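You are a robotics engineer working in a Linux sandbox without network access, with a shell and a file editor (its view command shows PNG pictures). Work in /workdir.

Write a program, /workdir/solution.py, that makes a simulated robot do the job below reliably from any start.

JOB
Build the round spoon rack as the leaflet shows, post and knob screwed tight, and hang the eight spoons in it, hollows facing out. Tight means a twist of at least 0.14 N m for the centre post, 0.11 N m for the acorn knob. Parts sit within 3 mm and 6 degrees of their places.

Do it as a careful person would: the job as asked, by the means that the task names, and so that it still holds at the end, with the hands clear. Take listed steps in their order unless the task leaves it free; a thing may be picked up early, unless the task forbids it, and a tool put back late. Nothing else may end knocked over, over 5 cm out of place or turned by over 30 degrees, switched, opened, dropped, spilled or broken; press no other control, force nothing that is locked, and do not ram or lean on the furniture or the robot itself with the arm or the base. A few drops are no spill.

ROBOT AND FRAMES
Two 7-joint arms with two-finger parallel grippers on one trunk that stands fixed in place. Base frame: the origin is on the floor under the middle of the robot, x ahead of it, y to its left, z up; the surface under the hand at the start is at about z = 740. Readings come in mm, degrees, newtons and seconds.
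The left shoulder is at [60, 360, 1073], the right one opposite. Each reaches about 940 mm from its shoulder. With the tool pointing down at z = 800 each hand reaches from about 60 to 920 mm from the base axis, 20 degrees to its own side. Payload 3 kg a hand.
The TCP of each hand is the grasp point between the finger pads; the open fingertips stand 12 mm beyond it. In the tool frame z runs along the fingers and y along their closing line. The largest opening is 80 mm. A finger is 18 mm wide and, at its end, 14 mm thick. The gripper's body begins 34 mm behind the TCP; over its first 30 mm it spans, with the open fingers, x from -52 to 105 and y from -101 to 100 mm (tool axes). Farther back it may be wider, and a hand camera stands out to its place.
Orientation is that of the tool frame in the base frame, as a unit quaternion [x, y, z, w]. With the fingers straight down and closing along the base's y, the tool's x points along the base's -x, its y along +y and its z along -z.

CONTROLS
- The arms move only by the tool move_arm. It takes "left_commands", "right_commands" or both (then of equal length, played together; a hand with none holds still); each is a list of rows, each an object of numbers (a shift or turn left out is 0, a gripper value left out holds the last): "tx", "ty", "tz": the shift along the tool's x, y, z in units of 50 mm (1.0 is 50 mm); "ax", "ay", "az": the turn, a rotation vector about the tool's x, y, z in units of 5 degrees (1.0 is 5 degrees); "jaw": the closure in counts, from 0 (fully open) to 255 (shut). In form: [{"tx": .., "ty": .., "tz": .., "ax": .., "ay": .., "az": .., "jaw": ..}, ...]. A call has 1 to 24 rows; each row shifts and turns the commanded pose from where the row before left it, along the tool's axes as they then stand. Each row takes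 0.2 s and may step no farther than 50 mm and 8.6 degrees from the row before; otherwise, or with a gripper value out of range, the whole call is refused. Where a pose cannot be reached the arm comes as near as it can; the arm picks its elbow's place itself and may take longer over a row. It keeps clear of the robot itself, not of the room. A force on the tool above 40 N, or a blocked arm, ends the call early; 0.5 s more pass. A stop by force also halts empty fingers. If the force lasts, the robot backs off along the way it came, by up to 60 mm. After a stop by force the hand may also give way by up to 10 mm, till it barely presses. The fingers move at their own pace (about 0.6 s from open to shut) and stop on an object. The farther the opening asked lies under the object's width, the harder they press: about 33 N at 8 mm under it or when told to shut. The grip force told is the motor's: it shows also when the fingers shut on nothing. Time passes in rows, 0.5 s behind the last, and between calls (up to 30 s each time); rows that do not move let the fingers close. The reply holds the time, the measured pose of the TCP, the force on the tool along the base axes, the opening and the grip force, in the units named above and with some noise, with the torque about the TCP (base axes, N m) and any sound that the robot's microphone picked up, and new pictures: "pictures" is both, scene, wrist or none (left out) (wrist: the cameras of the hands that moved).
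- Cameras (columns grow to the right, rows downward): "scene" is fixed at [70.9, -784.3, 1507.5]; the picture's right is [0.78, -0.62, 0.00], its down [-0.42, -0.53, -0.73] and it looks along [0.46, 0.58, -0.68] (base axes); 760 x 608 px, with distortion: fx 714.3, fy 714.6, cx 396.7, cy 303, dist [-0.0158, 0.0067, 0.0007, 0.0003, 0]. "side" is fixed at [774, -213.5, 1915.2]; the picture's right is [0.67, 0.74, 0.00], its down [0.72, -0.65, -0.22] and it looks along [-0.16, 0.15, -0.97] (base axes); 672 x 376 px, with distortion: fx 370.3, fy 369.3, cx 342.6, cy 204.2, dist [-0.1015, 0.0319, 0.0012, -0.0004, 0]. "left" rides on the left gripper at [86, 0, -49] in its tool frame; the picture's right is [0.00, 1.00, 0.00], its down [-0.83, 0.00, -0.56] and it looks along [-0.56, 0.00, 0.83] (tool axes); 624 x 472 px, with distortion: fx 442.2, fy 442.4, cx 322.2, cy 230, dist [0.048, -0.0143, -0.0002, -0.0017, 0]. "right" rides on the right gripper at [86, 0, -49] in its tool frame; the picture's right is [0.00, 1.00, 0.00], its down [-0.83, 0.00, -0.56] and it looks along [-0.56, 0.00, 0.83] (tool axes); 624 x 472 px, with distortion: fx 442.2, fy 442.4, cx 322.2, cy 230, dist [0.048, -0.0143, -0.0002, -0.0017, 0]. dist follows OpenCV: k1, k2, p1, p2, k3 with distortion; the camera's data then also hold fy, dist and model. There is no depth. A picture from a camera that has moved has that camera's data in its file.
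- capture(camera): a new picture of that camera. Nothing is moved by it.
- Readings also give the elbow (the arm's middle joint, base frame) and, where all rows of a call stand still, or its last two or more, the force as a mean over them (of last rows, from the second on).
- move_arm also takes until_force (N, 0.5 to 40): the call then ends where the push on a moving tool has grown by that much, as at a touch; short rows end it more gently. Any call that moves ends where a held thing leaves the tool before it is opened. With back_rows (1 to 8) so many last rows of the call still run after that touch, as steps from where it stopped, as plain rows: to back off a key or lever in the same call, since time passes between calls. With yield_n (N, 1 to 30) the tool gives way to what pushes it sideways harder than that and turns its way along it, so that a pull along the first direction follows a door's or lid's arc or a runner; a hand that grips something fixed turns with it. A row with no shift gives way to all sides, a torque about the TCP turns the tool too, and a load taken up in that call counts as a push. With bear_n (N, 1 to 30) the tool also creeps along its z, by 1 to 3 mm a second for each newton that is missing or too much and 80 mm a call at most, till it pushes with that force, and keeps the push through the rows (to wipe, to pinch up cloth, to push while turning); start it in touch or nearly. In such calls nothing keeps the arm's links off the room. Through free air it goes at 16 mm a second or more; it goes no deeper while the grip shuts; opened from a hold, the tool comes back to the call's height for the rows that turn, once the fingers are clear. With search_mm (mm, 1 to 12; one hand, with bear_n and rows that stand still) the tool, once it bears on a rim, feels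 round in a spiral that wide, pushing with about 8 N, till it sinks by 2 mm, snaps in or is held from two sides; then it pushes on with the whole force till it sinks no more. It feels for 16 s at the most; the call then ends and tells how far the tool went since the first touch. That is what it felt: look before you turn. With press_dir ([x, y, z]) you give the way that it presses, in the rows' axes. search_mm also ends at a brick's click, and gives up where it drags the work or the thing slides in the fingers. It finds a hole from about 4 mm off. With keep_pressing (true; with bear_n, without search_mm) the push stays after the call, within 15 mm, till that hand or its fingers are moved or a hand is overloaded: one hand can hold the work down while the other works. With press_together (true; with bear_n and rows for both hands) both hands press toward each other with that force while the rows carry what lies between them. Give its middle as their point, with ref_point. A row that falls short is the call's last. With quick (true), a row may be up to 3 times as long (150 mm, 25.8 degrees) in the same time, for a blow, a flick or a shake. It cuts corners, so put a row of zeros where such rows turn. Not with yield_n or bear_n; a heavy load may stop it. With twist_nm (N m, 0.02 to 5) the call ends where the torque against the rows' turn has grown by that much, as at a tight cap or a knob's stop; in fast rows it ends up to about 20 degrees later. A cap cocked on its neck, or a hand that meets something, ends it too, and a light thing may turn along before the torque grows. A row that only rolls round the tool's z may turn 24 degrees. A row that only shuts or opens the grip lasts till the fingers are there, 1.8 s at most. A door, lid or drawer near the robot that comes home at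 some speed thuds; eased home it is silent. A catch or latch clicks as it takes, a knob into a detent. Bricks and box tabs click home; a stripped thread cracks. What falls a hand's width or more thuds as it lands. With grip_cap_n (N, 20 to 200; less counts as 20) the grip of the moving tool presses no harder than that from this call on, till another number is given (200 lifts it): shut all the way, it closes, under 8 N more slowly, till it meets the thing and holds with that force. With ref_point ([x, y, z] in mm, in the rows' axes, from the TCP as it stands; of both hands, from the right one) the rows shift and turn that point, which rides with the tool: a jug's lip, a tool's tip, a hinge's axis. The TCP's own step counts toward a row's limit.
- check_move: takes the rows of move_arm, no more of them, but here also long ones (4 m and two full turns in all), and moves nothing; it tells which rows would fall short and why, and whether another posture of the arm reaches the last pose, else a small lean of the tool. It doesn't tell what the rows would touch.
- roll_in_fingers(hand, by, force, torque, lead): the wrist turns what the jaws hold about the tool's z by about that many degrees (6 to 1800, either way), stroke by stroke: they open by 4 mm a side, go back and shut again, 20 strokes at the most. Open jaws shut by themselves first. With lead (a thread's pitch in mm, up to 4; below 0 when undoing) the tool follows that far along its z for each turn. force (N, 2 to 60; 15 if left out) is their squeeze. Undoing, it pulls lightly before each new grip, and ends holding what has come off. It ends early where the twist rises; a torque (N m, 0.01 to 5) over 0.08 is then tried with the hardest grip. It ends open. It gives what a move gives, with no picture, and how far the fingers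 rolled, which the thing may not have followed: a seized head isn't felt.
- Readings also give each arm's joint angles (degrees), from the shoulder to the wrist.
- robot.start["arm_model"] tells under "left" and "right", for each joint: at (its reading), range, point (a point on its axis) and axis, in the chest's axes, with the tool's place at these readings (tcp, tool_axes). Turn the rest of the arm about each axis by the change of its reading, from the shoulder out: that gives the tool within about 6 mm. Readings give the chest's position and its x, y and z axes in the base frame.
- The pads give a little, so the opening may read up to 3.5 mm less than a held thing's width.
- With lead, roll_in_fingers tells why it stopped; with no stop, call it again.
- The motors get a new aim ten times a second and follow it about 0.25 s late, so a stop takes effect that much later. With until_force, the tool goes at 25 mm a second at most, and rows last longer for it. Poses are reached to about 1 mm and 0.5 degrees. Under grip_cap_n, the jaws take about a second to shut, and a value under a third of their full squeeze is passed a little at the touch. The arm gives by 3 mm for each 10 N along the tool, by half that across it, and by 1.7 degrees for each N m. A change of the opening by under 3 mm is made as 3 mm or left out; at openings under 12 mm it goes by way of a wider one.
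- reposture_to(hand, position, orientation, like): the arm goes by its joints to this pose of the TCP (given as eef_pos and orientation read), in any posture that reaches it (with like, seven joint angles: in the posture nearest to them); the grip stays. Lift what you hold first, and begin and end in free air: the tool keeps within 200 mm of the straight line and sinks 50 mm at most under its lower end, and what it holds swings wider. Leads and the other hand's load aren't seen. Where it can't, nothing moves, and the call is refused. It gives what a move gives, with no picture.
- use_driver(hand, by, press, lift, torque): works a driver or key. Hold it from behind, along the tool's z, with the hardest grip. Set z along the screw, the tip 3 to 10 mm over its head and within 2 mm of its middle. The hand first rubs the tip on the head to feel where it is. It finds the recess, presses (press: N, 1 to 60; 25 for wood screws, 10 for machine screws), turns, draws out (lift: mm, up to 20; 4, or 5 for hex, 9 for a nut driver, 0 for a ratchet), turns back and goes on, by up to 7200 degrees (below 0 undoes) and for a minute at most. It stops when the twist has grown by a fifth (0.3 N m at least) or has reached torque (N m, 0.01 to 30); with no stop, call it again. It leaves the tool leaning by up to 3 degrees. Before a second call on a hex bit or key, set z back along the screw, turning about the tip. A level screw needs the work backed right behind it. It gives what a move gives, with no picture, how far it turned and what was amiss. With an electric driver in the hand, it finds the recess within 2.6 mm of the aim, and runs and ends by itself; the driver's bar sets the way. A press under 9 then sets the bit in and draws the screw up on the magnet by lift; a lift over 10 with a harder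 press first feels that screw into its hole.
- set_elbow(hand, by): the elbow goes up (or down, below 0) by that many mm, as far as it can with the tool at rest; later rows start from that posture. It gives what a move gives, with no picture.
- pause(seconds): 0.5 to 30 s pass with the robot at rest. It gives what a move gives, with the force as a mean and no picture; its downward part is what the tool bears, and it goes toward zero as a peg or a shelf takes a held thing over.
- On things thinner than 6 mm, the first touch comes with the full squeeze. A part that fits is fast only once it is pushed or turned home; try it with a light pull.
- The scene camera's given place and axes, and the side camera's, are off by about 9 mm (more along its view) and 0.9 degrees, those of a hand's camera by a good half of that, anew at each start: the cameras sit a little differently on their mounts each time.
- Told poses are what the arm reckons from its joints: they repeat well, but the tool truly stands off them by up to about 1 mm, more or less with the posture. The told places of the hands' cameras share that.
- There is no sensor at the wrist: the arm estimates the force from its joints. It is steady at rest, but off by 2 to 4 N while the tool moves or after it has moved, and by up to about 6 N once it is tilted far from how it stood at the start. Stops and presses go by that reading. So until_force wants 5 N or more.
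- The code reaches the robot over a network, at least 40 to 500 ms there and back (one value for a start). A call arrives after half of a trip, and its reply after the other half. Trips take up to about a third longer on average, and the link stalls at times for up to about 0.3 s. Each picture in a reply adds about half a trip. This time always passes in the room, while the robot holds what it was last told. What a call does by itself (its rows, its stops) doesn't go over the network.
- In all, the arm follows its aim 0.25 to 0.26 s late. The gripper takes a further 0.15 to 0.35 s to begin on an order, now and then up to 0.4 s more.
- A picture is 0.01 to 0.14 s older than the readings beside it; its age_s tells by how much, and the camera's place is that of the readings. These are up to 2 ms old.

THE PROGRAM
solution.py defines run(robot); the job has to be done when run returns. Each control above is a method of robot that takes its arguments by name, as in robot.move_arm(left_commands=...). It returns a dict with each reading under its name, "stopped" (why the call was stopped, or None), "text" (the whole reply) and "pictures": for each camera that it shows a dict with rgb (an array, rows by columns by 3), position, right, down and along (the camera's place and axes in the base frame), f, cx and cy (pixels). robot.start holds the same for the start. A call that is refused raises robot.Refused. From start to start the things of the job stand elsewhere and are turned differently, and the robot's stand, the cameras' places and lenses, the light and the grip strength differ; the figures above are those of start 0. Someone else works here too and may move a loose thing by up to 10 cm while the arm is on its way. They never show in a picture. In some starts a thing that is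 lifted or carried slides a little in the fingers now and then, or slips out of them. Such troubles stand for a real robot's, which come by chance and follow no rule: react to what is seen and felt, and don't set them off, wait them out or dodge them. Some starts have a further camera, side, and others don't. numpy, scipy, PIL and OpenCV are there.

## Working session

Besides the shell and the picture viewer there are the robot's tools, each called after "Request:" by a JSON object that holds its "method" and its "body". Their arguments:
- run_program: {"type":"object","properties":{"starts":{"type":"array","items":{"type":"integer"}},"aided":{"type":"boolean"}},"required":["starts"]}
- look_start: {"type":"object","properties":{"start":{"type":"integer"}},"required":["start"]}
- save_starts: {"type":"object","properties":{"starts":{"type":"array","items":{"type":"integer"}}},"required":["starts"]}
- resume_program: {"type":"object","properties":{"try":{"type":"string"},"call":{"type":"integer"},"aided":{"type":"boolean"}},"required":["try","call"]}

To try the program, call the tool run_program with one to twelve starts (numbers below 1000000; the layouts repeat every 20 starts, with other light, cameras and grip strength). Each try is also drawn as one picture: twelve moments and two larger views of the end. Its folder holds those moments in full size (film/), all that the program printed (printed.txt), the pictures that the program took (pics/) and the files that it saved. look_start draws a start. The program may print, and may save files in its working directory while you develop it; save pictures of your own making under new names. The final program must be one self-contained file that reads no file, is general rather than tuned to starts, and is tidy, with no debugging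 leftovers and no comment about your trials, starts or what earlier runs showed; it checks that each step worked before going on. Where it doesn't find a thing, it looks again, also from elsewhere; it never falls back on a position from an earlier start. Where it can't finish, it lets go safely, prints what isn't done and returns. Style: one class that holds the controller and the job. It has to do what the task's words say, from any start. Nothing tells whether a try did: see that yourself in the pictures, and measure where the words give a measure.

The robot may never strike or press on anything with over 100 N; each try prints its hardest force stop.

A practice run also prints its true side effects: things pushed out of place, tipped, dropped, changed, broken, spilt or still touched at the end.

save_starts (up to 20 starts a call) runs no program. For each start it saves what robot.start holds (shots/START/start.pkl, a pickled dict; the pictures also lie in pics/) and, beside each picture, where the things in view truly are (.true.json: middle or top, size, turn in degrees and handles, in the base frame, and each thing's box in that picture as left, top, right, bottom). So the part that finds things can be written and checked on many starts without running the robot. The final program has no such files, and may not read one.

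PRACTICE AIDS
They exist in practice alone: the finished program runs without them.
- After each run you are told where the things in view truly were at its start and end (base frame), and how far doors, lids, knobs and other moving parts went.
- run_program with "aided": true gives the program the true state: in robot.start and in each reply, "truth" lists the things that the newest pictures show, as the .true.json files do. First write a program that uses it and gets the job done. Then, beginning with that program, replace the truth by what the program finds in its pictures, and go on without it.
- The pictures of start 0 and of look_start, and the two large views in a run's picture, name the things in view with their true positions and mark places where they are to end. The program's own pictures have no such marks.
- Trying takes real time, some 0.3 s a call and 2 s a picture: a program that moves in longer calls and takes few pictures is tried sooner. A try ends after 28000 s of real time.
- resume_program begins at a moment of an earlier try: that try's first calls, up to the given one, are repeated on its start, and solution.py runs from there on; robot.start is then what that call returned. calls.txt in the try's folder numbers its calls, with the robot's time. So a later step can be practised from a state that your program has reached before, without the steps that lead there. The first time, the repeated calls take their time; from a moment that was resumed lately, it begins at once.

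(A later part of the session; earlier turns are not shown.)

```bash
cd /workdir && ls && ls src old && wc -l src/* && cat mk.sh && cat src/x_dev.py && cat src/x3.py
```

```text
__pycache__
ba0.py
bench.py
dry.py
ed.py
endv.py
hov.pkl
hov.py
lay.py
lg.sh
lib1.py
lib2.py
mk.sh
montage.py
o0.txt
o1.txt
off.py
old
pics
pk.py
rect.py
runs
shots
solution.py
spots.py
src
start0
t.py
t2.py
tools.py
top.txt
tr.py
v
old:
e1.py
e10.py
e2.py
e3.py
e4.py
e5.py
e6.py
e7.py
e8.py
e9.py
kin.py
lib0.py
r2.py
src_036
src_038b
src_044
src_047
src_048
src_051

src:
00_head.py
10_geom.py
15_parts.py
20_vision.py
30_motion.py
40_look.py
50_hands.py
60_job.py
x1.py
x2.py
x3.py
x4.py
x5.py
x6.py
x7.py
x8.py
x_common.py
x_dev.py
x_survey.py
    30 src/00_head.py
   155 src/10_geom.py
   131 src/15_parts.py
   401 src/20_vision.py
   261 src/30_motion.py
   221 src/40_look.py
   305 src/50_hands.py
   401 src/60_job.py
     8 src/x1.py
    27 src/x2.py
     2 src/x3.py
    19 src/x4.py
    34 src/x5.py
     4 src/x6.py
     3 src/x7.py
     6 src/x8.py
    23 src/x_common.py
    96 src/x_dev.py
    17 src/x_survey.py
  2144 total
#!/bin/sh
cd /workdir/src; cat [0-9]*.py "$@" > ../solution.py; cd ..; python3 -m py_compile solution.py


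# ================================================================ dev harness
import pickle, functools, os, time as _time, traceback as _tb
np.set_printoptions(precision=1, suppress=True, linewidth=250)
_LOG = open('log.txt', 'w', buffering=1)
_S = Record(wall={}, t0=_time.time(), calls=0, depth=0, pics=0, b=None, drop=0, seen=None, plan=None)
def _fmt(v):
    if isinstance(v, Record):
        if hasattr(v, 'pieces'): return v.name
        if hasattr(v, 'picture'): return 'view%s' % v.picture.get('n', '')
        return '{' + ' '.join(f'{k}={_fmt(x)}' for k, x in vars(v).items()) + '}'
    if isinstance(v, np.ndarray):
        if v.shape == (3, 3):
            return f'<x{heading_of(v[:,0]):.1f} z{np.round(v[:,2]*57.3,1).tolist()}>'
        return str(np.round(v, 2 if v.size == 6 else 1).tolist()) if v.size < 10 else f'arr{v.shape}'
    if isinstance(v, (list, tuple)): return '(' + ','.join(_fmt(x) for x in v[:8]) + ('..' if len(v) > 8 else '') + ')'
    if isinstance(v, (float, np.floating)): return f'{v:.2f}'
    if callable(v): return v.__name__
    return str(v)
def log(*a): _LOG.write(f'{_S.calls:4d} ' + ' ' * _S.depth + ' '.join(_fmt(x) for x in a) + '\n')
class _Robot:
    def __init__(s, r): s.r = r; s.start = r.start; s.Refused = r.Refused
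    def __getattr__(s, n):
        def call(**k):
            t0 = _time.time()
            if _S.drop and (o := _inject(s, n, k)): return o
            try: out = getattr(s.r, n)(**k)
            except s.Refused as e: log('REFUSED', n, str(e)[:150]); raise
            _S.calls += 1; _S.wall[n] = _S.wall.get(n, 0) + _time.time() - t0
            if n == 'capture':
                _S.pics += 1; p = out['pictures'][k['camera']]; p['n'] = _S.calls
                pickle.dump((k['camera'], {**p, 'rgb': cv2.imencode('.jpg', p['rgb'], [1, 97, cv2.IMWRITE_JPEG_SAMPLING_FACTOR, cv2.IMWRITE_JPEG_SAMPLING_FACTOR_444])[1]}, _S.b.mount[k['camera']] if k['camera'] in HANDS else 0, _S.b.table.get(k['camera'])), open(f'p{_S.calls}.pkl', 'wb'))
                if 'truth' in out: pickle.dump(out['truth'], open(f'truth{_S.calls}.pkl', 'wb'))
                return out
            h = k.get('hand') or ('left' if 'left_commands' in k else 'right')
            snd = [l for l in out['text'].split('\n') if 'sound' in l or 'hear' in l]
            o = {a: b for a, b in k.items() if a not in ('hand', 'position', 'orientation', 'like') and 'commands' not in a}
            _LOG.write(f"{_S.calls:4d} " + ' ' * _S.depth + f". {n[:4]} {h[0]} {out[h+'_eef_pos']} F{out[h+'_contact_force']} Tz{out[h+'_wrist_torque'][2]} w{out[h+'_width']} q{np.round(out[h+'_joint angles']).astype(int).tolist()} t{out['time']} {o or ''} {'STOP '+out['stopped'][:110] if out['stopped'] else ''} {snd or ''}\n")
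            return out
        return call
def _wrap(f, name, method=True):
    @functools.wraps(f)
    def g(*a, **k):
        args = a[1:] if method else a
        if method and name in CHECKPOINTS:
            st = {n: v for n, v in vars(a[0]).items() if n not in ('robot', 'now', 'arm')}
            st['built'] = [(s.name, p) for s, p in st['built']]
            st['held'] = {h: v and {**vars(v), 'shape': v.shape.name} for h, v in st['held'].items()}
            pickle.dump(st, open(f'ck{_S.calls}.pkl', 'wb'))
            log('wall', round(_time.time() - _S.t0), 'cpu', round(_time.process_time()), {a: round(b) for a, b in _S.wall.items()})
        if method: log('>', name, *args, *[f'{n}={_fmt(v)}' for n, v in k.items()])
        _S.depth += 1
        try: out = f(*a, **k)
        except Trouble as e: _S.depth -= 1; log('!', name, type(e).__name__, e); raise
        _S.depth -= 1
        if out is not None: log('<', name, *([] if method else args[:1]), '=', out)
        return out
    return g
CHECKPOINTS = ('attempt',)
_QUIET = 'obstruction rack_handle mounted open_seats near_slots steps_left roll see_rack twist spot loose_parts hemmed_in empty_hands grips tool_for takes table_edge free_spots pose posture width force send move keep_aim check_hold shift jaws solids carried clearance rate route travel picture look read_views reach park aim_camera sweep __init__'.split()
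for _n, _f in list(vars(RackBuilder).items()):
    if callable(_f) and _n not in _QUIET: setattr(RackBuilder, _n, _wrap(_f, _n))
for _n in ('calibrate',): globals()[_n] = _wrap(globals()[_n], _n, False)
def builder(robot, resume=None):
    b = _S.b = RackBuilder(_Robot(robot))
    if resume:
        st = pickle.load(open(f'/workdir/runs/{resume[0]}/ck{resume[1]}.pkl', 'rb')); K = {s.name: s for s in KINDS}
        st['built'] = [(K[n], p) for n, p in st['built']]
        st['held'] = {h: v and Record(**{**v, 'shape': K[v['shape']]}) for h, v in st['held'].items()}
        vars(b).update(st); _S.calls = resume[1]
    return b
def steps(b, n):
    for _ in range(n):
        if b.steps_left(): b.attempt(b.steps_left()[0][1])
    b.attempt(lambda: None)

def _inject(s, n, k):
    b = _S.b; h = k.get('hand') or ('left' if 'left_commands' in k else 'right'); held = b.held[h]
    if not held or n not in ('reposture_to', 'move_arm'): return
    if held is not _S.seen and not (b.held[LEFT] and b.held[RIGHT]):
        _S.seen = held; p = _S.drop * (0.4 if held.shape.mark is NAIL else 0.6 if held.shape is not SPINDLE else 1)
        _S.plan = _S.rng.choice(['lift', 'travel', 'travel', 'travel', 'travel']) if _S.rng.random() < p else None; _S.n = 0
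    _S.n += 1
    if not (_S.plan == 'travel' and n == 'reposture_to' or _S.plan == 'lift' and _S.n == 2 and h + '_commands' in k and not b.held[OTHER[h]]): return
    plan, _S.plan, keep, _S.drop = _S.plan, None, _S.drop, 0
    way = Z
    if plan == 'travel':
        f = _S.rng.uniform(0.05, 0.75); q = b.posture(h) + np.outer([f, f + 0.05], np.array(k['like']) - b.posture(h))
        ps, ax = tool_poses(b.arm[h], q); way = unit(ps[1] - ps[0])
        try: b.now = s.reposture_to(hand=h, position=ps[0].tolist(), orientation=Rotation.from_matrix(ax[0]).as_quat().tolist(), like=q[0].tolist())
        except s.Refused: pass
    rows = rows_of([np.r_[way @ b.pose(h)[1] * 14, 0 * Z]] * 3); rows[0]['jaw'] = 255 * (1 - (held.width + 14) / 80)
    s.move_arm(**{h + '_commands': rows}); out = s.move_arm(**{h + '_commands': [{'jaw': 255}]})
    log('DROP', held.shape.name, h, plan, out[h + '_eef_pos']); _S.drop = keep
    return {**out, 'stopped': 'the held thing left the tool'}
def run(robot):
    builder(robot).do_job()
```

```bash
cd /workdir && cp -r src old/src_052 && sed -i "s/_QUIET = 'obstruction/_QUIET = 'room_at note_seats obstruction/" src/x_dev.py && cat src/60_job.py
```

```text
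    # ------------------------------------------------------------ fitting parts

    def come_over(self, ways, gates):
        """Carries the held part to a gate (an offset) of the best of the ways (cost, target, heading) in.

        Gives the number of that way.
        """
        options = []
        for cost, target, heading in ways:
            place, axes = self.tool_for(RIGHT, target, heading)
            options += [(cost + rank / 2, [(place + target[1] @ gate, axes), (place + gate[2] / 2 * Z, axes), (place, axes)])
                        for rank, gate in enumerate(gates)]
        return self.reach(RIGHT, options) // len(gates)

    def insert(self, target, heading, depth, force, offset):
        """Sets the held part into its place, which it enters depth mm higher; gives the way that is left."""
        point, (_, axes) = self.held[RIGHT].pose[0], self.tool_for(RIGHT, target, heading)
        aim = self.home_in(RIGHT, point, target[0] + axes @ offset + depth * Z, axes, (11, 7, 3)) - depth * Z
        gap = self.lower(RIGHT, aim, 8)
        if force > 8 and gap < ENTERED * depth:
            gap = self.lower(RIGHT, aim, force)
        return gap

    def fit_in(self, seat, heading, depth, force):
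        """Tries the held part at its seat on the rack, measuring both anew each time, till it enters.

        Gives the way that is left.
        """
        for offset in TRIALS:
            place, axes = self.tool_for(RIGHT, chained(self.rack, seat), heading)
            if not self.move(RIGHT, place + (depth + 18) * Z, axes, step=15, rest=1, until_force=14):
                self.shift(RIGHT, 30 * Z, step=15)
                break
            self.see_load(RIGHT, self.check_rack())
            gap = self.insert(chained(self.rack, seat), heading, depth, force, offset)
            if gap < ENTERED * depth:
                return gap
            self.shift(RIGHT, (depth - gap + 8) * Z, step=10)
        raise Trouble(f"the {self.held[RIGHT].shape.name} does not go into its place")

    def hemmed_in(self, shape):
        """The parts of a kind that are so near the foot that the wheel would keep the hands from them."""
        return [pose for pose in self.loose[shape.name] for foot in self.loose["foot"]
                if length((placed(shape.lower[0] * Z, pose) - foot[0])[:2]) < HAND_ROOM]

    def make_room(self):
        """Stands post and knob up, and gets them and the spoons out from under the place of the wheel."""
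        self.upend(KNOB)
        self.upend(POST)
        self.empty_hands()
        for shape in (POST, KNOB, SPOON, SPOON, SPOON):
            if self.stale or not self.loose["foot"]:
                self.search(FOOT, RIGHT, anywhere=True)
            self.bring_near(shape, self.hemmed_in(shape))

    def mount_wheel(self):
        """Sets the large wheel on the stud of the foot."""
        self.make_room()
        self.park(LEFT)
        self.search(FOOT, RIGHT)
        seat = self.loose["foot"][0][0] + WHEEL_HEIGHT * Z
        headings = range(-60, 61, 20)
        heading = headings[self.reach(RIGHT, [
            (abs(heading) / 30, [(seat + height * Z, facing(heading)) for height in (90, 26)]) for heading in headings])]
        match = fit(FOOT, self.loose["foot"][0], [self.look(RIGHT)], [4, 4, 0.3, 0.7, 0.7, 0], (seat, np.eye(3)))
        if not convincing(FOOT, match):
            raise Trouble("the foot is not where it was")
        target = np.r_[placed(WHEEL_HEIGHT * Z, match.pose)[:2], seat[2]], np.eye(3)
        self.fetch(WHEEL)
        self.come_over([(0, target, heading)], [(STUD_LENGTH + 35) * Z])
        for offset in TRIALS[1:]:
            self.see_load(RIGHT, self.look(RIGHT))
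            gap = self.insert(target, heading, STUD_LENGTH, 8, offset)
            if abs(gap) < 3:
                self.rack = target[0], turn(Z, heading_of(chained(self.pose(RIGHT), self.held[RIGHT].pose)[1][:, 0]))
                self.built = [(shape, SEATS[shape.name][0]) for shape in (FOOT, WHEEL)]
                self.loose["foot"] = []
                self.let_go(RIGHT, 70, spare=20)
                return
            self.shift(RIGHT, (STUD_LENGTH + 20 - gap) * Z, step=10)
            if gap < 0:
                break
        raise Trouble("the wheel does not go onto the stud")

    def clear_wheel(self):
        """Takes a spindle off the wheel that has fallen onto it, if one is missing from the table."""
        if self.stale:
            self.take_stock(self.read_views(self.sweep()))
        if len(self.loose["spindle"]) < len(self.open_seats(SPINDLE)):
            view = self.find_rack()
            view.screens = []
            self.bring_near(SPINDLE, recognise(SPINDLE, candidates(SPINDLE, [view], ON_WHEEL, self.rack[0], 100), [view]))

    def mount_spindle(self):
        """Presses a spindle into the next free hole of the wheel."""
        if not any(self.held.values()):
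            self.clear_wheel()
        self.fetch(SPINDLE)
        seat = self.open_seats(SPINDLE)[0]
        inward = heading_of(-self.rack[1] @ seat[0])
        ways = [(abs(skew) / 20, chained(self.rack, seat), inward + skew) for skew in range(-180, 180, 15)]
        gap = self.fit_in(seat, ways[self.come_over(ways, [85 * Z])][2], TENON, 20)
        if gap < -9:
            raise Trouble("the spindle did not meet the wheel")
        if gap > 1.5 and not convincing(SPINDLE, self.see_load(RIGHT, self.look(RIGHT))):
            self.shift(RIGHT, 80 * Z, step=10)
            self.set_down(RIGHT)
            raise Trouble("the spindle has turned in the fingers")
        self.built.append((SPINDLE, seat))
        self.let_go(RIGHT, 50, spare=11)

    def straighten(self, seat, lean):
        """Draws a spindle upright by shutting the jaws on it over its hole, and presses it home."""
        along, width = SPINDLE.upper
        across = heading_of(self.rack[1] @ lean)
        headings = [(abs(skew) / 10, facing(across + side + skew)) for side in (-90, 90) for skew in (0, 15, -15, 30, -30)]
        self.jaws(RIGHT, width + 13)
        grip = seat[0] + (along + 2) * Z
        axes = headings[self.reach(RIGHT, [(cost, [(placed(grip + height * Z, self.rack), axes) for height in (60, 0)])
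                                           for cost, axes in headings])][1]
        self.check_rack()
        aside = self.rack[1] @ lean * max(0, 0.9 - 3 / length(lean))
        aim = self.home_in(RIGHT, np.zeros(3), placed(grip, self.rack) + aside, axes, (22, 12, 4, 0)) - aside
        self.close_on(RIGHT, SPINDLE, chained(self.rack, seat), along, width)
        if aside.any():
            self.move(RIGHT, aim + 2 * Z, step=3)
        self.lower(RIGHT, aim - 5 * aside.any() * Z, 16)
        self.let_go(RIGHT, 50, spare=11)

    def mount_crown(self):
        """Sets the spindles upright and presses the crown onto their tenons."""
        self.empty_hands()
        for _ in range(4):
            leaning = [(seat, lean) for seat, lean in self.count_spindles() if length(lean) > 1.1]
            if self.open_seats(SPINDLE):
                raise Trouble("a spindle is missing from the wheel")
            if not leaning:
                break
            for seat, lean in leaning:
                self.straighten(seat, lean)
        self.fetch(CROWN)
        seat = SEATS["crown"][0]
        ways = [(abs(heading) / 30, chained(self.rack, seat), heading) for heading in range(-60, 61, 15)]
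        gap = self.fit_in(seat, ways[self.come_over(ways, [65 * Z])][2], POST.height - 42, 22)
        if abs(gap) > 2.2:
            self.shift(RIGHT, (65 - gap) * Z, step=10)
            raise Trouble("the crown does not go down over the spindles")
        self.built.append((CROWN, seat))
        self.let_go(RIGHT, 50, spare=20)

    # ------------------------------------------------------------ screwing

    def wind_back(self, poses, rise):
        """Takes the right hand over the one of the poses from which it can best turn clockwise; gives its number."""
        return self.reach(RIGHT, [
            (0, [(place + rise * Z, axes)] + [(place, turn(Z, -swing) @ axes) for swing in np.linspace(0, FIRST_STROKE, 7)])
            for place, axes in poses])

    def start_thread(self, shape):
        """Sets the post or the knob on its stud and turns it till the thread draws it down."""
        self.upend(shape)
        self.fetch(shape)
        seat, (pitch, _), headings = SEATS[shape.name][0], THREADS[shape.name], range(-180, 180, 15)
        heading = headings[self.wind_back([self.tool_for(RIGHT, chained(self.rack, seat), h) for h in headings], 45)]
        for offset in TRIALS[1:6]:
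            self.check_rack()
            target = chained(self.rack, seat)
            point, (_, axes) = self.held[RIGHT].pose[0], self.tool_for(RIGHT, target, heading)
            aim = self.home_in(RIGHT, point, target[0] + THREAD * Z + axes @ offset, axes, (14, 9, 5))
            self.lower(RIGHT, aim - 3 * Z, 6)
            self.shift(RIGHT, -3 * Z, rest=2)
            top = self.pose(RIGHT)[0][2]
            self.roll(RIGHT, FIRST_STROKE, 12, pitch)
            drawn = top - self.pose(RIGHT)[0][2]
            log("top", top - aim[2], drawn)
            self.shift(RIGHT, 3 * Z)
            if drawn > 0.5 * pitch * FIRST_STROKE / 360 and abs(top - aim[2]) < 5:
                self.built.append((shape, seat))
                self.driven[shape.name] = FIRST_STROKE
                self.let_go(RIGHT, 45)
                return
            self.roll(RIGHT, -FIRST_STROKE - 10, 12, pitch)
            self.shift(RIGHT, 35 * Z, step=10)
        raise Trouble(f"the thread of the {shape.name} does not catch")

    def grip_screw(self, shape, afresh=False):
        """Shuts the right hand on the mounted post or knob."""
        (along, width), (pitch, run) = shape.upper, THREADS[shape.name]
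        grip = SEATS[shape.name][0][0] + (along + pitch / 360 * max(0, run - self.driven[shape.name])) * Z
        if afresh:
            self.park(LEFT)
            self.jaws(RIGHT, width + 14)
            self.wind_back([(placed(grip, self.rack), facing(heading)) for heading in range(-180, 180, 15)], 50)
            self.check_rack()
        self.move(RIGHT, placed(grip, self.rack), step=15, rest=1)
        if not width - 5 < self.jaws(RIGHT, 0) < width + 1.5:
            self.jaws(RIGHT, width + 14)
            raise Trouble(f"the right hand missed the {shape.name}")

    def twist(self):
        """Turns the right hand a little way clockwise and tells whether the rack turned with it."""
        before = self.spun
        self.roll(RIGHT, TWIST, 4)
        self.see_rack(self.look(RIGHT), np.arange(-5, TWIST + 6, 5))
        log("twist", self.spun - before, self.spun)
        return self.spun - before > TWIST / 2

    def press(self, force):
        """Presses down on what the right hand holds, or takes the push off it."""
        self.move(RIGHT, np.r_[self.aim[RIGHT][0][:2], self.pose(RIGHT)[0][2] - force / STIFFNESS], rest=1)

    def tighten(self, shape):
        """Runs the post or the knob down and twists it hard, with a push that keeps the foot from slipping.

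        The thread is at its stop when the rack, not pushed, turns with the hand.
        """
        name, width, (pitch, run) = shape.name, shape.upper[1], THREADS[shape.name]
        self.grip_screw(shape, afresh=True)
        while (stroke := min(240, run - self.driven[name])) > 1:
            self.press(5)
            self.roll(RIGHT, stroke, 16, pitch)
            self.driven[name] += stroke
            self.press(0)
            self.jaws(RIGHT, width + 12)
            self.roll(RIGHT, -stroke, 23.5)
            self.see_rack(self.look(RIGHT), (0, 5, 10, 15))
            self.grip_screw(shape)
        at_stop = False
        for _ in range(4):
            self.press(11)
            for _ in range(3):
                self.twist()
            self.press(0)
            was_at_stop, at_stop = at_stop, self.twist()
            if was_at_stop and at_stop:
                self.tight.append(name)
                break
        self.jaws(RIGHT, width + 14)
        self.shift(RIGHT, 60 * Z, step=15)
        self.find_rack()
        if name not in self.tight:
            raise Trouble(f"the {name} is not tight yet")

    def turn_rack(self, degrees):
        """Turns the rack clockwise by its knob, taking most of its weight."""
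        goal = self.spun + degrees
        self.grip_screw(KNOB, afresh=True)
        self.shift(RIGHT, 2 * Z)
        for _ in range(int(FIRST_STROKE / TWIST)):
            if self.spun > goal - TWIST / 2:
                break
            self.twist()
        self.shift(RIGHT, -2 * Z)
        self.jaws(RIGHT, KNOB.upper[1] + 14)
        self.shift(RIGHT, 60 * Z, step=15)

    # ------------------------------------------------------------ moving the rack

    def rack_handle(self):
        """The screwed part by which the rack can be lifted, if there is one."""
        shape = KNOB if self.mounted(CROWN) else POST
        return shape if shape.name in self.tight else None

    def carry_rack(self, spots):
        """Lifts the rack over what lies on the table and stands it on the best of the spots (cost, place)."""
        shape = self.rack_handle()
        grip = placed(SEATS[shape.name][0][0] + shape.upper[0] * Z, self.rack)
        ways = [(cost, (spot - grip) * [1, 1, 0], facing(heading)) for cost, spot in spots for heading in range(-90, 91, 30)]
        self.park(LEFT)
        self.jaws(RIGHT, shape.upper[1] + 14)
        offset = ways[self.reach(RIGHT, [(cost, [(grip + way, axes) for way in (50 * Z, 0, offset + 50 * Z, offset)])
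                                         for cost, offset, axes in ways])][1]
        self.check_rack()
        self.grip_screw(shape)
        start = self.aim[RIGHT][0]
        if self.shift(RIGHT, 52 * Z, step=6):
            self.shift(RIGHT, offset, step=8, rest=1, until_force=10)
        if self.width(RIGHT) > shape.upper[1] - 8:
            self.move(RIGHT, np.r_[self.aim[RIGHT][0][:2], start[2] - 1], step=4, rest=1)
        self.rack = self.rack[0] + (self.aim[RIGHT][0] - start) * [1, 1, 0], self.rack[1]
        self.jaws(RIGHT, shape.upper[1] + 14)
        self.shift(RIGHT, 60 * Z, step=15)
        self.find_rack()

    def set_rack_aside(self, point):
        """Stands the rack on bare table, far enough from a point near it for a hand to get down there."""
        if not self.rack_handle() or length((point - self.rack[0])[:2]) > HAND_ROOM + 40:
            return
        places = GROUND[::8, ::8][self.room[::8, ::8] > FOOT.radius + 6]
        for solid in self.solids(but=("rack",)):
            spare = FOOT.radius + 10 if solid.centre[2] < TABLE + 25 else WHEEL.radius + 60
            places = places[distance_to(solid, places + (solid.centre[2] - TABLE) * Z) > spare]
        far, away = (length((places - other)[:, :2]) for other in (self.rack[0], point))
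        cost = far / 60 + np.maximum(0, HAND_ROOM + 60 - away) / 15
        spots = [(cost[number], places[number]) for number in np.argsort(cost)[:40:3] if away[number] > HAND_ROOM - 30]
        if spots:
            self.home = self.home or self.rack
            self.carry_rack(spots)

    def put_rack_back(self):
        if self.home and length(self.rack[0] - self.home[0]) > 15:
            self.empty_hands()
            self.carry_rack([(0, self.home[0])])
            if length(self.rack[0] - self.home[0]) > 15:
                raise Trouble("the rack is not back in its place")
        self.home = None

    # ------------------------------------------------------------ the spoons

    def near_slots(self, turns):
        """For each clockwise turn of the rack, the free slots that the right hand could then serve."""
        headings = np.arange(-210, -14, 15)
        options = [(0, [(place + turn(Z, heading) @ gate, axes), (place, axes)]) for heading in headings
                   for place, axes in [(self.rack[0] + 82 * toward(heading) + 54 * Z, facing(heading + 180))] for gate in GATES]
        served = {headings[number // len(GATES)] for cost, number, _ in self.rate(RIGHT, options, but=(LEFT,)) if cost < 14}
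        return [[seat for seat in self.open_seats(SPOON)
                 if sum(abs(wrapped(heading_of(self.rack[1] @ seat[0]) - angle - heading)) <= 15 for heading in served) > 1]
                for angle in turns]

    def hang_spoon(self):
        """Hangs a spoon in a free slot with its hollow outward, and looks whether it hangs there."""
        turns = np.arange(0, FIRST_STROKE, TWIST)
        slots = self.near_slots(turns)
        if not slots[0] and not any(self.held.values()):
            counts = np.array([len(seats) for seats in slots])
            self.turn_rack(turns[np.convolve(counts, [1, 3, 1], "same").argmax()])
            return self.count_spoons()
        self.fetch(SPOON)
        seats = slots[0] or self.open_seats(SPOON)
        seat = seats[self.come_over([(0, chained(self.rack, seat), 0) for seat in seats], GATES)]
        gap = self.fit_in(seat, 0, HANDLE, 8)
        if abs(gap) > 6:
            self.shift(RIGHT, (HANDLE + 20 - gap) * Z, step=15)
            raise Trouble("the spoon does not go down into its slot")
        self.let_go(RIGHT, 55, spare=11)
        pose = chained(self.rack, seat)
        match = fit(SPOON, pose, [self.look(RIGHT)], [1, 1, 3, 3, 3, 3], (placed(HANDLE * Z, pose), pose[1]))
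        log("hung", match.outline, relative(pose, match.pose))
        if match.outline < 0.35:
            self.stale = True
            raise Trouble("the spoon does not hang in its slot")
        self.built.append((SPOON, seat))

    # ------------------------------------------------------------ the job

    def steps_left(self):
        """The steps (name, action) of the leaflet that are not done yet, in their order."""
        steps = [
            (self.calibrated, "survey the table", self.survey),
            (self.mounted(WHEEL), "set the large wheel on the foot", self.mount_wheel),
            (self.mounted(POST), "start the centre post", lambda: self.start_thread(POST)),
            ("post" in self.tight, "tighten the centre post", lambda: self.tighten(POST)),
            (not self.home, "put the rack back", self.put_rack_back),
            (not self.open_seats(SPINDLE), "set the spindles", self.mount_spindle),
            (self.mounted(CROWN), "press the crown on", self.mount_crown),
            (self.mounted(KNOB), "start the knob", lambda: self.start_thread(KNOB)),
            ("knob" in self.tight, "tighten the knob", lambda: self.tighten(KNOB)),
            (not self.open_seats(SPOON), "hang the spoons", self.hang_spoon),
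            (abs(wrapped(self.spun)) < 20, "turn the rack back", lambda: self.turn_rack(-self.spun % 360))]
        return [(name, action) for done, name, action in steps if not done]

    def back_off(self):
        """Lets go of the rack and lifts each hand that is down among the things."""
        for hand in (RIGHT, LEFT):
            if not self.held[hand] and self.now[hand + "_grip_force"] > 5:
                self.jaws(hand, self.width(hand) + 12)
            if self.clearance(hand, self.posture(hand)[None], self.carried(hand), but=(RIGHT,))[0] < 20:
                self.shift(hand, 70 * Z, step=15)

    def attempt(self, action):
        """Does one step and tells whether it worked."""
        for step in (action, self.back_off):
            try:
                step()
                return step is action
            except (Trouble, self.robot.Refused) as trouble:
                print(f"Trouble: {trouble}.")
        return False

    def do_job(self):
        """Works through the leaflet, trying a failed step anew, and ends with both hands empty and clear."""
        failures = most = 0
        for _ in range(120):
            if not self.steps_left() or failures == 12:
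                break
            if not self.attempt(self.steps_left()[0][1]):
                failures += 1
                if failures % 3 == 0:
                    self.attempt(self.empty_hands)
                if self.rack and not self.held[RIGHT]:
                    self.attempt(self.review)
            if len(self.built) > most:
                failures, most = 0, len(self.built)
        for hand in HANDS:
            if self.held[hand]:
                self.attempt(lambda: self.set_down(hand))
        for hand in HANDS:
            self.attempt(lambda: self.park(hand))
        left = [name for name, _ in self.steps_left()]
        print("Not done: " + "; ".join(left) + "." if left else "The rack is built and its eight spoons hang in it.")
```

```bash
cd /workdir && cat src/50_hands.py
```

```text
    # ------------------------------------------------------------ taking, passing and setting down

    def close_on(self, hand, shape, pose, along, width, spare=1.5):
        """Shuts the jaws on a part, which they centre and square between them, and checks that they hold it."""
        found = self.jaws(hand, 0)
        if self.now["stopped"] or not width - 7 < found < width + spare:
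            self.jaws(hand, max(found, width) + 14)
            raise Trouble(f"the {hand} hand missed the {shape.name}")
        inside = relative(self.pose(hand), pose)
        pivot, axes = placed(along * Z, inside) * [1, 0, 1], inside[1]
        across = unit(axes[:, 1] * axes[1, 1] if shape is SPOON else Y - axes[:, 2] * axes[1, 2])
        axes = turn(np.cross(across, Y), np.degrees(1)) @ axes
        inside = pivot - along * axes[:, 2], axes
        self.held[hand] = Record(shape=shape, pose=inside, taken=inside, pivot=pivot, width=found, rest=pose,
                                 bumped=False)

    def let_go(self, hand, lift, spare=14):
        self.held[hand], width = None, self.held[hand].width
        self.jaws(hand, width + spare)
        self.shift(hand, lift * Z, step=15)

    def grips(self, shape, pose, leans, skews):
        """The ways (cost, tool axes) to set the hand over a part on the table."""
        if not is_upright(pose):
            rolls = (0, 12, -12) if shape is SPOON and placed(shape.lower[0] * Z, pose)[2] > TABLE + 10 else (0,)
            return [(abs(lean) / 6 + abs(roll) / 5, turn(toward(heading), roll) @ facing(heading, lean))
                    for heading, lean, roll in product(bearing(pose) + skews, leans, rolls)]
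        leans = (0, 10, -10, 20, -20, 28) if shape is SPINDLE else (0,)
        return [(abs(heading) / 90 + abs(lean) / 3, facing(heading, lean))
                for heading in wrapped(bearing(pose) + np.arange(22.5, 360, 45)) for lean in leans]

    def obstruction(self, pose, hold, skew):
        """The share of the place for the open fingers beside a lying part that other things take up."""
        point, out = placed(hold[0] * Z, pose), opening_for(hold[1], skew) / 2
        if is_upright(pose) or point[2] > TABLE + 16.5:
            return 0.0
        tips = brick((-8, -4, 0, 4, 8), np.outer((-1, 1), out + np.arange(1, 14, 3)).ravel(), (0,))
        tips = placed(tips, (point, turn(Z, bearing(pose) + skew)))
        return np.mean((on_ground(self.room, tips) == 0) & (tips[:, 0] > self.table_edge() + 15))

    def grasp(self, hand, shape, pose, hold=None, skew=0):
        """Takes a loose part and lifts it: to use it, or by the given hold (place on its axis, width) to move it.

        A part that is taken a little askew turns as the jaws shut. A standing post or knob is centred both ways.
        """
        def way_in(pose, axes):
            """The point that is gripped and the way back from it."""
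            point = placed(along * Z, pose)
            if upright:
                return point, Z
            fingertips = max(TABLE, point[2] - shape.radius) + 1.5 + np.abs(axes[2]) @ (9, 0, 12)
            return np.r_[point[:2], max(point[2] + 2.5, fingertips)], -axes[:, 2]

        def promising(axes):
            """Whether the grip has not failed twice, and the fingers get to it without touching the rack."""
            point, back = way_in(pose, axes)
            failures = sum(length((spot - point)[:2]) < 8 and abs(across @ axes[:, 1]) > 0.96
                           for spot, across in self.failed_grips)
            fingers = placed(brick((0,), np.outer((-1, 1), opening_for(width, skew) / 2 + 7).ravel(), range(3, -90, -10)), (point, axes))
            return failures < 2 and all(distance_to(solid, fingers).min() > 10 for solid in self.solids(but=self.loose))

        upright, askew = is_upright(pose), skew % 90 != 0
        along, width = hold or (shape.upper if upright else shape.lower)
        hover = shape.height - along + 55 if upright else 85
        swings = range(0, 91, 15) if shape.name in THREADS and upright and not hold else (0,)
        grips = self.grips(shape, pose, *((MOVING_LEANS, [skew, skew + 180]) if hold else (PASSING_LEANS, [0])))
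        grips = [(cost, axes) for cost, axes in grips if promising(axes)]
        if not grips:
            raise OutOfReach(f"the {shape.name} cannot be gripped there")
        self.park(OTHER[hand])
        self.jaws(hand, opening_for(width, skew))
        options = [(cost, [(point + way * back, axes) for way in (hover, hover / 2)] +
                    [(point, turn(Z, swing) @ axes) for swing in swings])
                   for cost, axes in grips for point, back in [way_in(pose, axes)]]
        axes = grips[self.reach(hand, options)][1]
        match = match_nearby(shape, pose, self.look(hand))
        if not convincing(shape, match):
            self.failed_grips.append((placed(along * Z, pose), axes[:, 1]))
            self.shift(hand, 60 * way_in(pose, axes)[1])
            self.search(shape, hand, placed(shape.middle, pose))
            raise Trouble(f"the {shape.name} is not where it was")
        self.loose[shape.name] = [match.pose if other is pose else other for other in self.loose[shape.name]]
        pose, axes = match.pose, turn(Z, wrapped(bearing(match.pose) - bearing(pose), 45)) @ axes
        if shape.mark is NAIL:
            axes = turn(np.cross(Z, pose[1][:, 2]), np.degrees(1)) @ axes
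        point, back = way_in(pose, axes)
        self.failed_grips.append((point, axes[:, 1]))
        self.move(hand, point + (hover - 30) * back, axes, step=20)
        self.move(hand, self.home_in(hand, np.zeros(3), point, axes, (14, 6)), step=5, rest=1, until_force=10)
        if askew:
            pose = nudged(pose, np.r_[0 * Z, skew * Z], (point, np.eye(3)))
        self.close_on(hand, shape, pose, along, width, 14 if askew else 1.5)
        self.failed_grips.pop()
        if swings[-1]:
            centred, self.held[hand] = chained(self.pose(hand), self.held[hand].pose), None
            self.jaws(hand, width + 18)
            self.roll(hand, -swings[-1])
            self.close_on(hand, shape, centred, along, width)
        self.loose[shape.name] = [other for other in self.loose[shape.name] if other is not match.pose]
        self.shift(hand, 30 * back, step=10)
        self.shift(hand, (75 if upright and shape is SPINDLE else 35) * back, step=25)

    def tool_for(self, hand, target, heading):
        """The tool pose, as near the heading as the part allows, that holds it upright at the target."""
        held = self.held[hand]
        wanted = heading_of((target[1].T @ facing(heading) @ held.pose[1])[:, 0])
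        axes = target[1] @ turn(Z, held.shape.step * np.round(wanted / held.shape.step)) @ held.pose[1].T
        return target[0] - axes @ held.pose[0], axes

    def room_at(self, points):
        """How far the bare table extends around each of the points."""
        return np.min([on_ground(self.room, points)] +
                      [distance_to(solid, points * [1, 1, 0] + solid.centre[2] * Z) for solid in self.solids()], 0)

    def free_spots(self, radius, near, hands):
        """Well spread places (cost, spot) on the bare table with that much room, and with room for the hands."""
        places = GROUND[::6, ::6].reshape(-1, 3)
        places = places[self.room_at(places) > radius]
        cramp = np.zeros(len(places))
        for solid in self.solids():
            cramp = np.maximum(cramp, (125 - distance_to(solid, places + 80 * Z)) * (solid.centre[2] > TABLE + 30))
        for axis, _ in filter(None, (self.rack, self.home, *self.loose["foot"])):
            cramp += np.maximum(0, HAND_ROOM + 35 - length((places - axis)[:, :2]))
        for hand in hands:
            cramp += np.maximum(0, length((places - self.arm[hand].point[1])[:, :2]) - EASY_REACH)
        cost = length((places - near)[:, :2]) / 150 + cramp / 12
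        spots = []
        while np.isfinite(cost).any() and len(spots) < 50:
            spots.append((cost.min(), places[cost.argmin()]))
            cost[length(places - spots[-1][1]) < 40] = np.inf
        return spots

    def put_down(self, hand, near, rests):
        """Lays the held part in one of the ways (cost, height, axes) on a free spot where it can be taken up again.

        A part that touches down early at two spots has turned in the fingers; it is let go where it touches.
        """
        held, upright = self.held[hand], is_upright(rests[0][1:])
        shape = held.shape
        taker, (along, _) = (RIGHT, shape.upper) if upright else (LEFT, shape.lower)
        options, poses = [], []
        for (remoteness, spot), (cost, height, axes) in product(
                self.free_spots(max(shape.radius + 15, 48), near, {hand, taker}), rests):
            pose = np.r_[(spot - axes @ (shape.height / 2 * Z))[:2], height], axes
            if (room := self.room_at(placed(np.outer((0, 0.25, 0.75, 1), shape.height * Z), pose)).min()) > 20:
                tool = axes @ held.pose[1].T
                down = pose[0] - tool @ held.pose[0]
                poses.append(pose)
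                options.append((cost + remoteness + 40 / room, [(down + 70 * Z, tool), (down, tool)]))
        if not options:
            raise Trouble("the table has no free spot")
        retakes = [(0, [(placed(along * Z, pose) + rise * Z, facing(0 if upright else bearing(pose))) for rise in (85, 10)])
                   for pose in poses]
        costs = {number: cost for cost, number, _ in self.rate(taker, retakes, but=(OTHER[taker],), tries=4)}
        options = [(cost + costs.get(number, 30), way) for number, (cost, way) in enumerate(options)]
        number = self.reach(hand, options)
        down = options[number][1][1][0] + (0 if upright else 4.5) * Z
        self.move(hand, down + 22 * Z, step=20)
        early = self.lower(hand, down, 6) > 8
        if early and not held.bumped:
            held.bumped = True
            self.room = np.minimum(self.room, length(GROUND - placed(shape.middle, poses[number])))
            self.shift(hand, 50 * Z, step=15)
            return self.put_down(hand, near, rests)
        self.loose[shape.name].insert(0, poses[number])
        self.let_go(hand, shape.height + 10 if upright else 60, spare=20)
        if early:
            self.stale = True
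            raise Trouble(f"the {shape.name} met the table sooner than it should")

    def set_down(self, hand):
        """Sets the held part on the table: as it lay, or upright, or at a slant if it is too slim to stand."""
        held, level = self.held[hand], (0 * Z, np.eye(3))
        place, axes = held.rest
        near = np.array([self.table_edge() + 110, -100, TABLE])
        headings = range(-135, 181, 45)
        if not is_upright(held.rest):
            self.put_down(hand, np.array([480, 60, TABLE]), [
                (abs(heading + 30) / 60, min(place[2], TABLE + max(11, held.shape.lower[1] / 2 + 2)), turn(Z, heading - heading_of(axes[:, 2])) @ axes)
                for heading in range(-120, 61, 30)])
        elif held.shape.shade == "pale":
            slant = np.degrees(np.arccos(50 / held.shape.upper[0]))
            self.put_down(hand, near, [(0, TABLE + 2, facing(heading, slant) @ held.pose[1]) for heading in headings])
            self.stale = True
        else:
            self.put_down(hand, near, [(abs(heading) / 90, TABLE, self.tool_for(hand, level, heading)[1] @ held.pose[1])
                                       for heading in headings])

    def empty_hands(self, but=None):
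        for hand in HANDS:
            if self.held[hand] and self.held[hand].shape is not but:
                self.set_down(hand)

    def bring_near(self, shape, poses, limit=0.1):
        """Moves one of these parts to a free spot, and tells whether a grip with so little obstruction was in reach."""
        ways = [(self.obstruction(pose, hold, skew), pose, hold, skew) for pose in poses for hold, skew in holds_of(shape, pose)]
        for (obstruction, pose, hold, skew), hand in product(sorted(ways, key=lambda way: round(way[0], 1)), HANDS):
            if obstruction <= limit:
                with suppress(OutOfReach):
                    self.grasp(hand, shape, pose, hold, skew)
            if self.held[hand]:
                self.set_down(hand)
                return True
        return False

    def draw_out(self, shape):
        """Brings a part into reach, with the rack set aside meanwhile if that is in the way."""
        poses = self.loose[shape.name]
        if not self.bring_near(shape, poses):
            with suppress(OutOfReach):
                self.set_rack_aside(placed(shape.height / 2 * Z, poses[0]))
            self.bring_near(shape, poses, limit=1)
            self.put_rack_back()

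    def present(self):
        """Holds the left hand's part upright, well over the table, for the right one; gives the fingers' heading."""
        held = self.held[LEFT]
        edge, options, takes = self.table_edge(), [], []
        for inward, y, z, heading, tilt in product((70, 140, 210, 280), (0, 100, 200, 300), (915, 960), (-130, -105, -80), (0, 12)):
            axes = turn(Z, heading_of((facing(heading, -90) @ held.pose[1])[:, 0])) @ held.pose[1].T
            place, axes = np.array([edge + inward, y, z]), turn(toward(heading - 90), tilt) @ axes
            options.append(((z - 915) / 30 + max(0, 210 - inward) / 25 + y / 150 + tilt / 6, [(place, axes), (place - 90 * axes[:, 2], axes)]))
            takes.append((heading, self.takes(held.shape, heading, chained((place, axes), held.pose), 80)))
        best = self.rate(LEFT, options, but=(RIGHT,), tries=5)[:80]
        ways = [(cost, takes[number][1][0][1]) for cost, number, _ in best]
        pairs = [best[rank] for _, rank, _ in (self.rate(RIGHT, ways, but=(LEFT,), tries=5) if best else [])]
        for some in (pairs[:6], pairs[6:24]):
            rated = [(cost + taking[0], number, posture) for cost, number, posture in some
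                     for taking in self.rate(RIGHT, takes[number][1], beside=posture)[:1] if taking[0] < 16]
            for _, number, posture in sorted(rated, key=lambda pair: pair[0])[:4]:
                if self.travel(LEFT, posture, options[number][1][0]):
                    return takes[number][0]
        raise OutOfReach(f"the hands find no place to pass the {held.shape.name}")

    def table_edge(self):
        return GROUND[self.room > 30][:, 0].min() - 30

    def takes(self, shape, heading, pose, hover=50):
        """The right hand's ways (cost, poses) to take a part from above that the left one points toward the heading."""
        along = max(shape.upper[0], shape.lower[0] + 27)
        point, up = placed(along * Z, pose), pose[1][:, 2]
        backs = [(0, pose[1][:, 0])] if shape is SPOON else [
            (abs(swing) / 20, unit(np.cross(np.cross(up, toward(heading + swing)), up))) for swing in (0, 25, -25, 50, -50)]
        return [(cost, [(point + (shape.height - along + hover) * up, axes), (point, axes)])
                for cost, back in backs for axes in [np.array([back, np.cross(back, up), -up]).T]]

    def hand_over(self):
        """Passes a part that the left hand took lying to the right hand, upright."""
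        held, shape = self.held[LEFT], self.held[LEFT].shape
        self.park(RIGHT)
        self.jaws(RIGHT, shape.upper[1] + 20)
        try:
            heading = self.present()
            if shape is SPOON:
                self.see_load(LEFT, self.look(LEFT))
            pose = chained(self.pose(LEFT), held.pose)
            options = self.takes(shape, heading, pose)
            point, axes = options[self.reach(RIGHT, options)][1][1]
            self.move(RIGHT, point - (shape.height - shape.upper[0] + 20) * axes[:, 2], step=20)
            self.home_in(RIGHT, np.zeros(3), point, axes, (10, 0))
            self.close_on(RIGHT, shape, pose, (point - pose[0]) @ pose[1][:, 2], shape.upper[1])
        except Trouble:
            if length(self.pose(RIGHT)[0] - self.pose(LEFT)[0]) < 110:
                self.shift(RIGHT, -70 * self.aim[RIGHT][1][:, 2], step=15)
            self.park(RIGHT)
            self.empty_hands()
            self.stale = True
            raise
        self.held[LEFT] = None
        self.jaws(LEFT, held.width + 22)
        self.shift(LEFT, -90 * self.aim[LEFT][1][:, 2], step=25)
        self.park(LEFT)

    def loose_parts(self, shape):
        """The poses of the loose parts of a kind, in the order in which they are best taken."""
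        if self.stale or not self.loose[shape.name]:
            self.search(shape, RIGHT, anywhere=True)
        return sorted(self.loose[shape.name], key=lambda pose: -pose[0][0] if is_upright(pose) else pose[0][1] - 2000)

    def pick(self, shape):
        """Takes a part of a kind, an upright one with the right hand; tells whether one was in reach."""
        for pose in self.loose_parts(shape):
            if is_upright(pose) or self.obstruction(pose, shape.lower, 0) <= 0.1:
                with suppress(OutOfReach):
                    self.grasp(RIGHT if is_upright(pose) else LEFT, shape, pose)
                    return True
        return False

    def fetch(self, shape):
        """Gets a part upright into the right hand, however it rests."""
        self.empty_hands(but=shape)
        if not any(self.held.values()) and not self.pick(shape):
            self.draw_out(shape)
            if not self.pick(shape):
                raise OutOfReach(f"no hand can get at the {shape.name}")
        if self.held[LEFT]:
            self.hand_over()

    def upend(self, shape):
        """Sees to it that the post or the knob stands on the table."""
        in_hand = any(held and held.shape is shape for held in self.held.values())
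        if in_hand or not is_upright(self.loose_parts(shape)[0]):
            self.fetch(shape)
            self.set_down(RIGHT)
```

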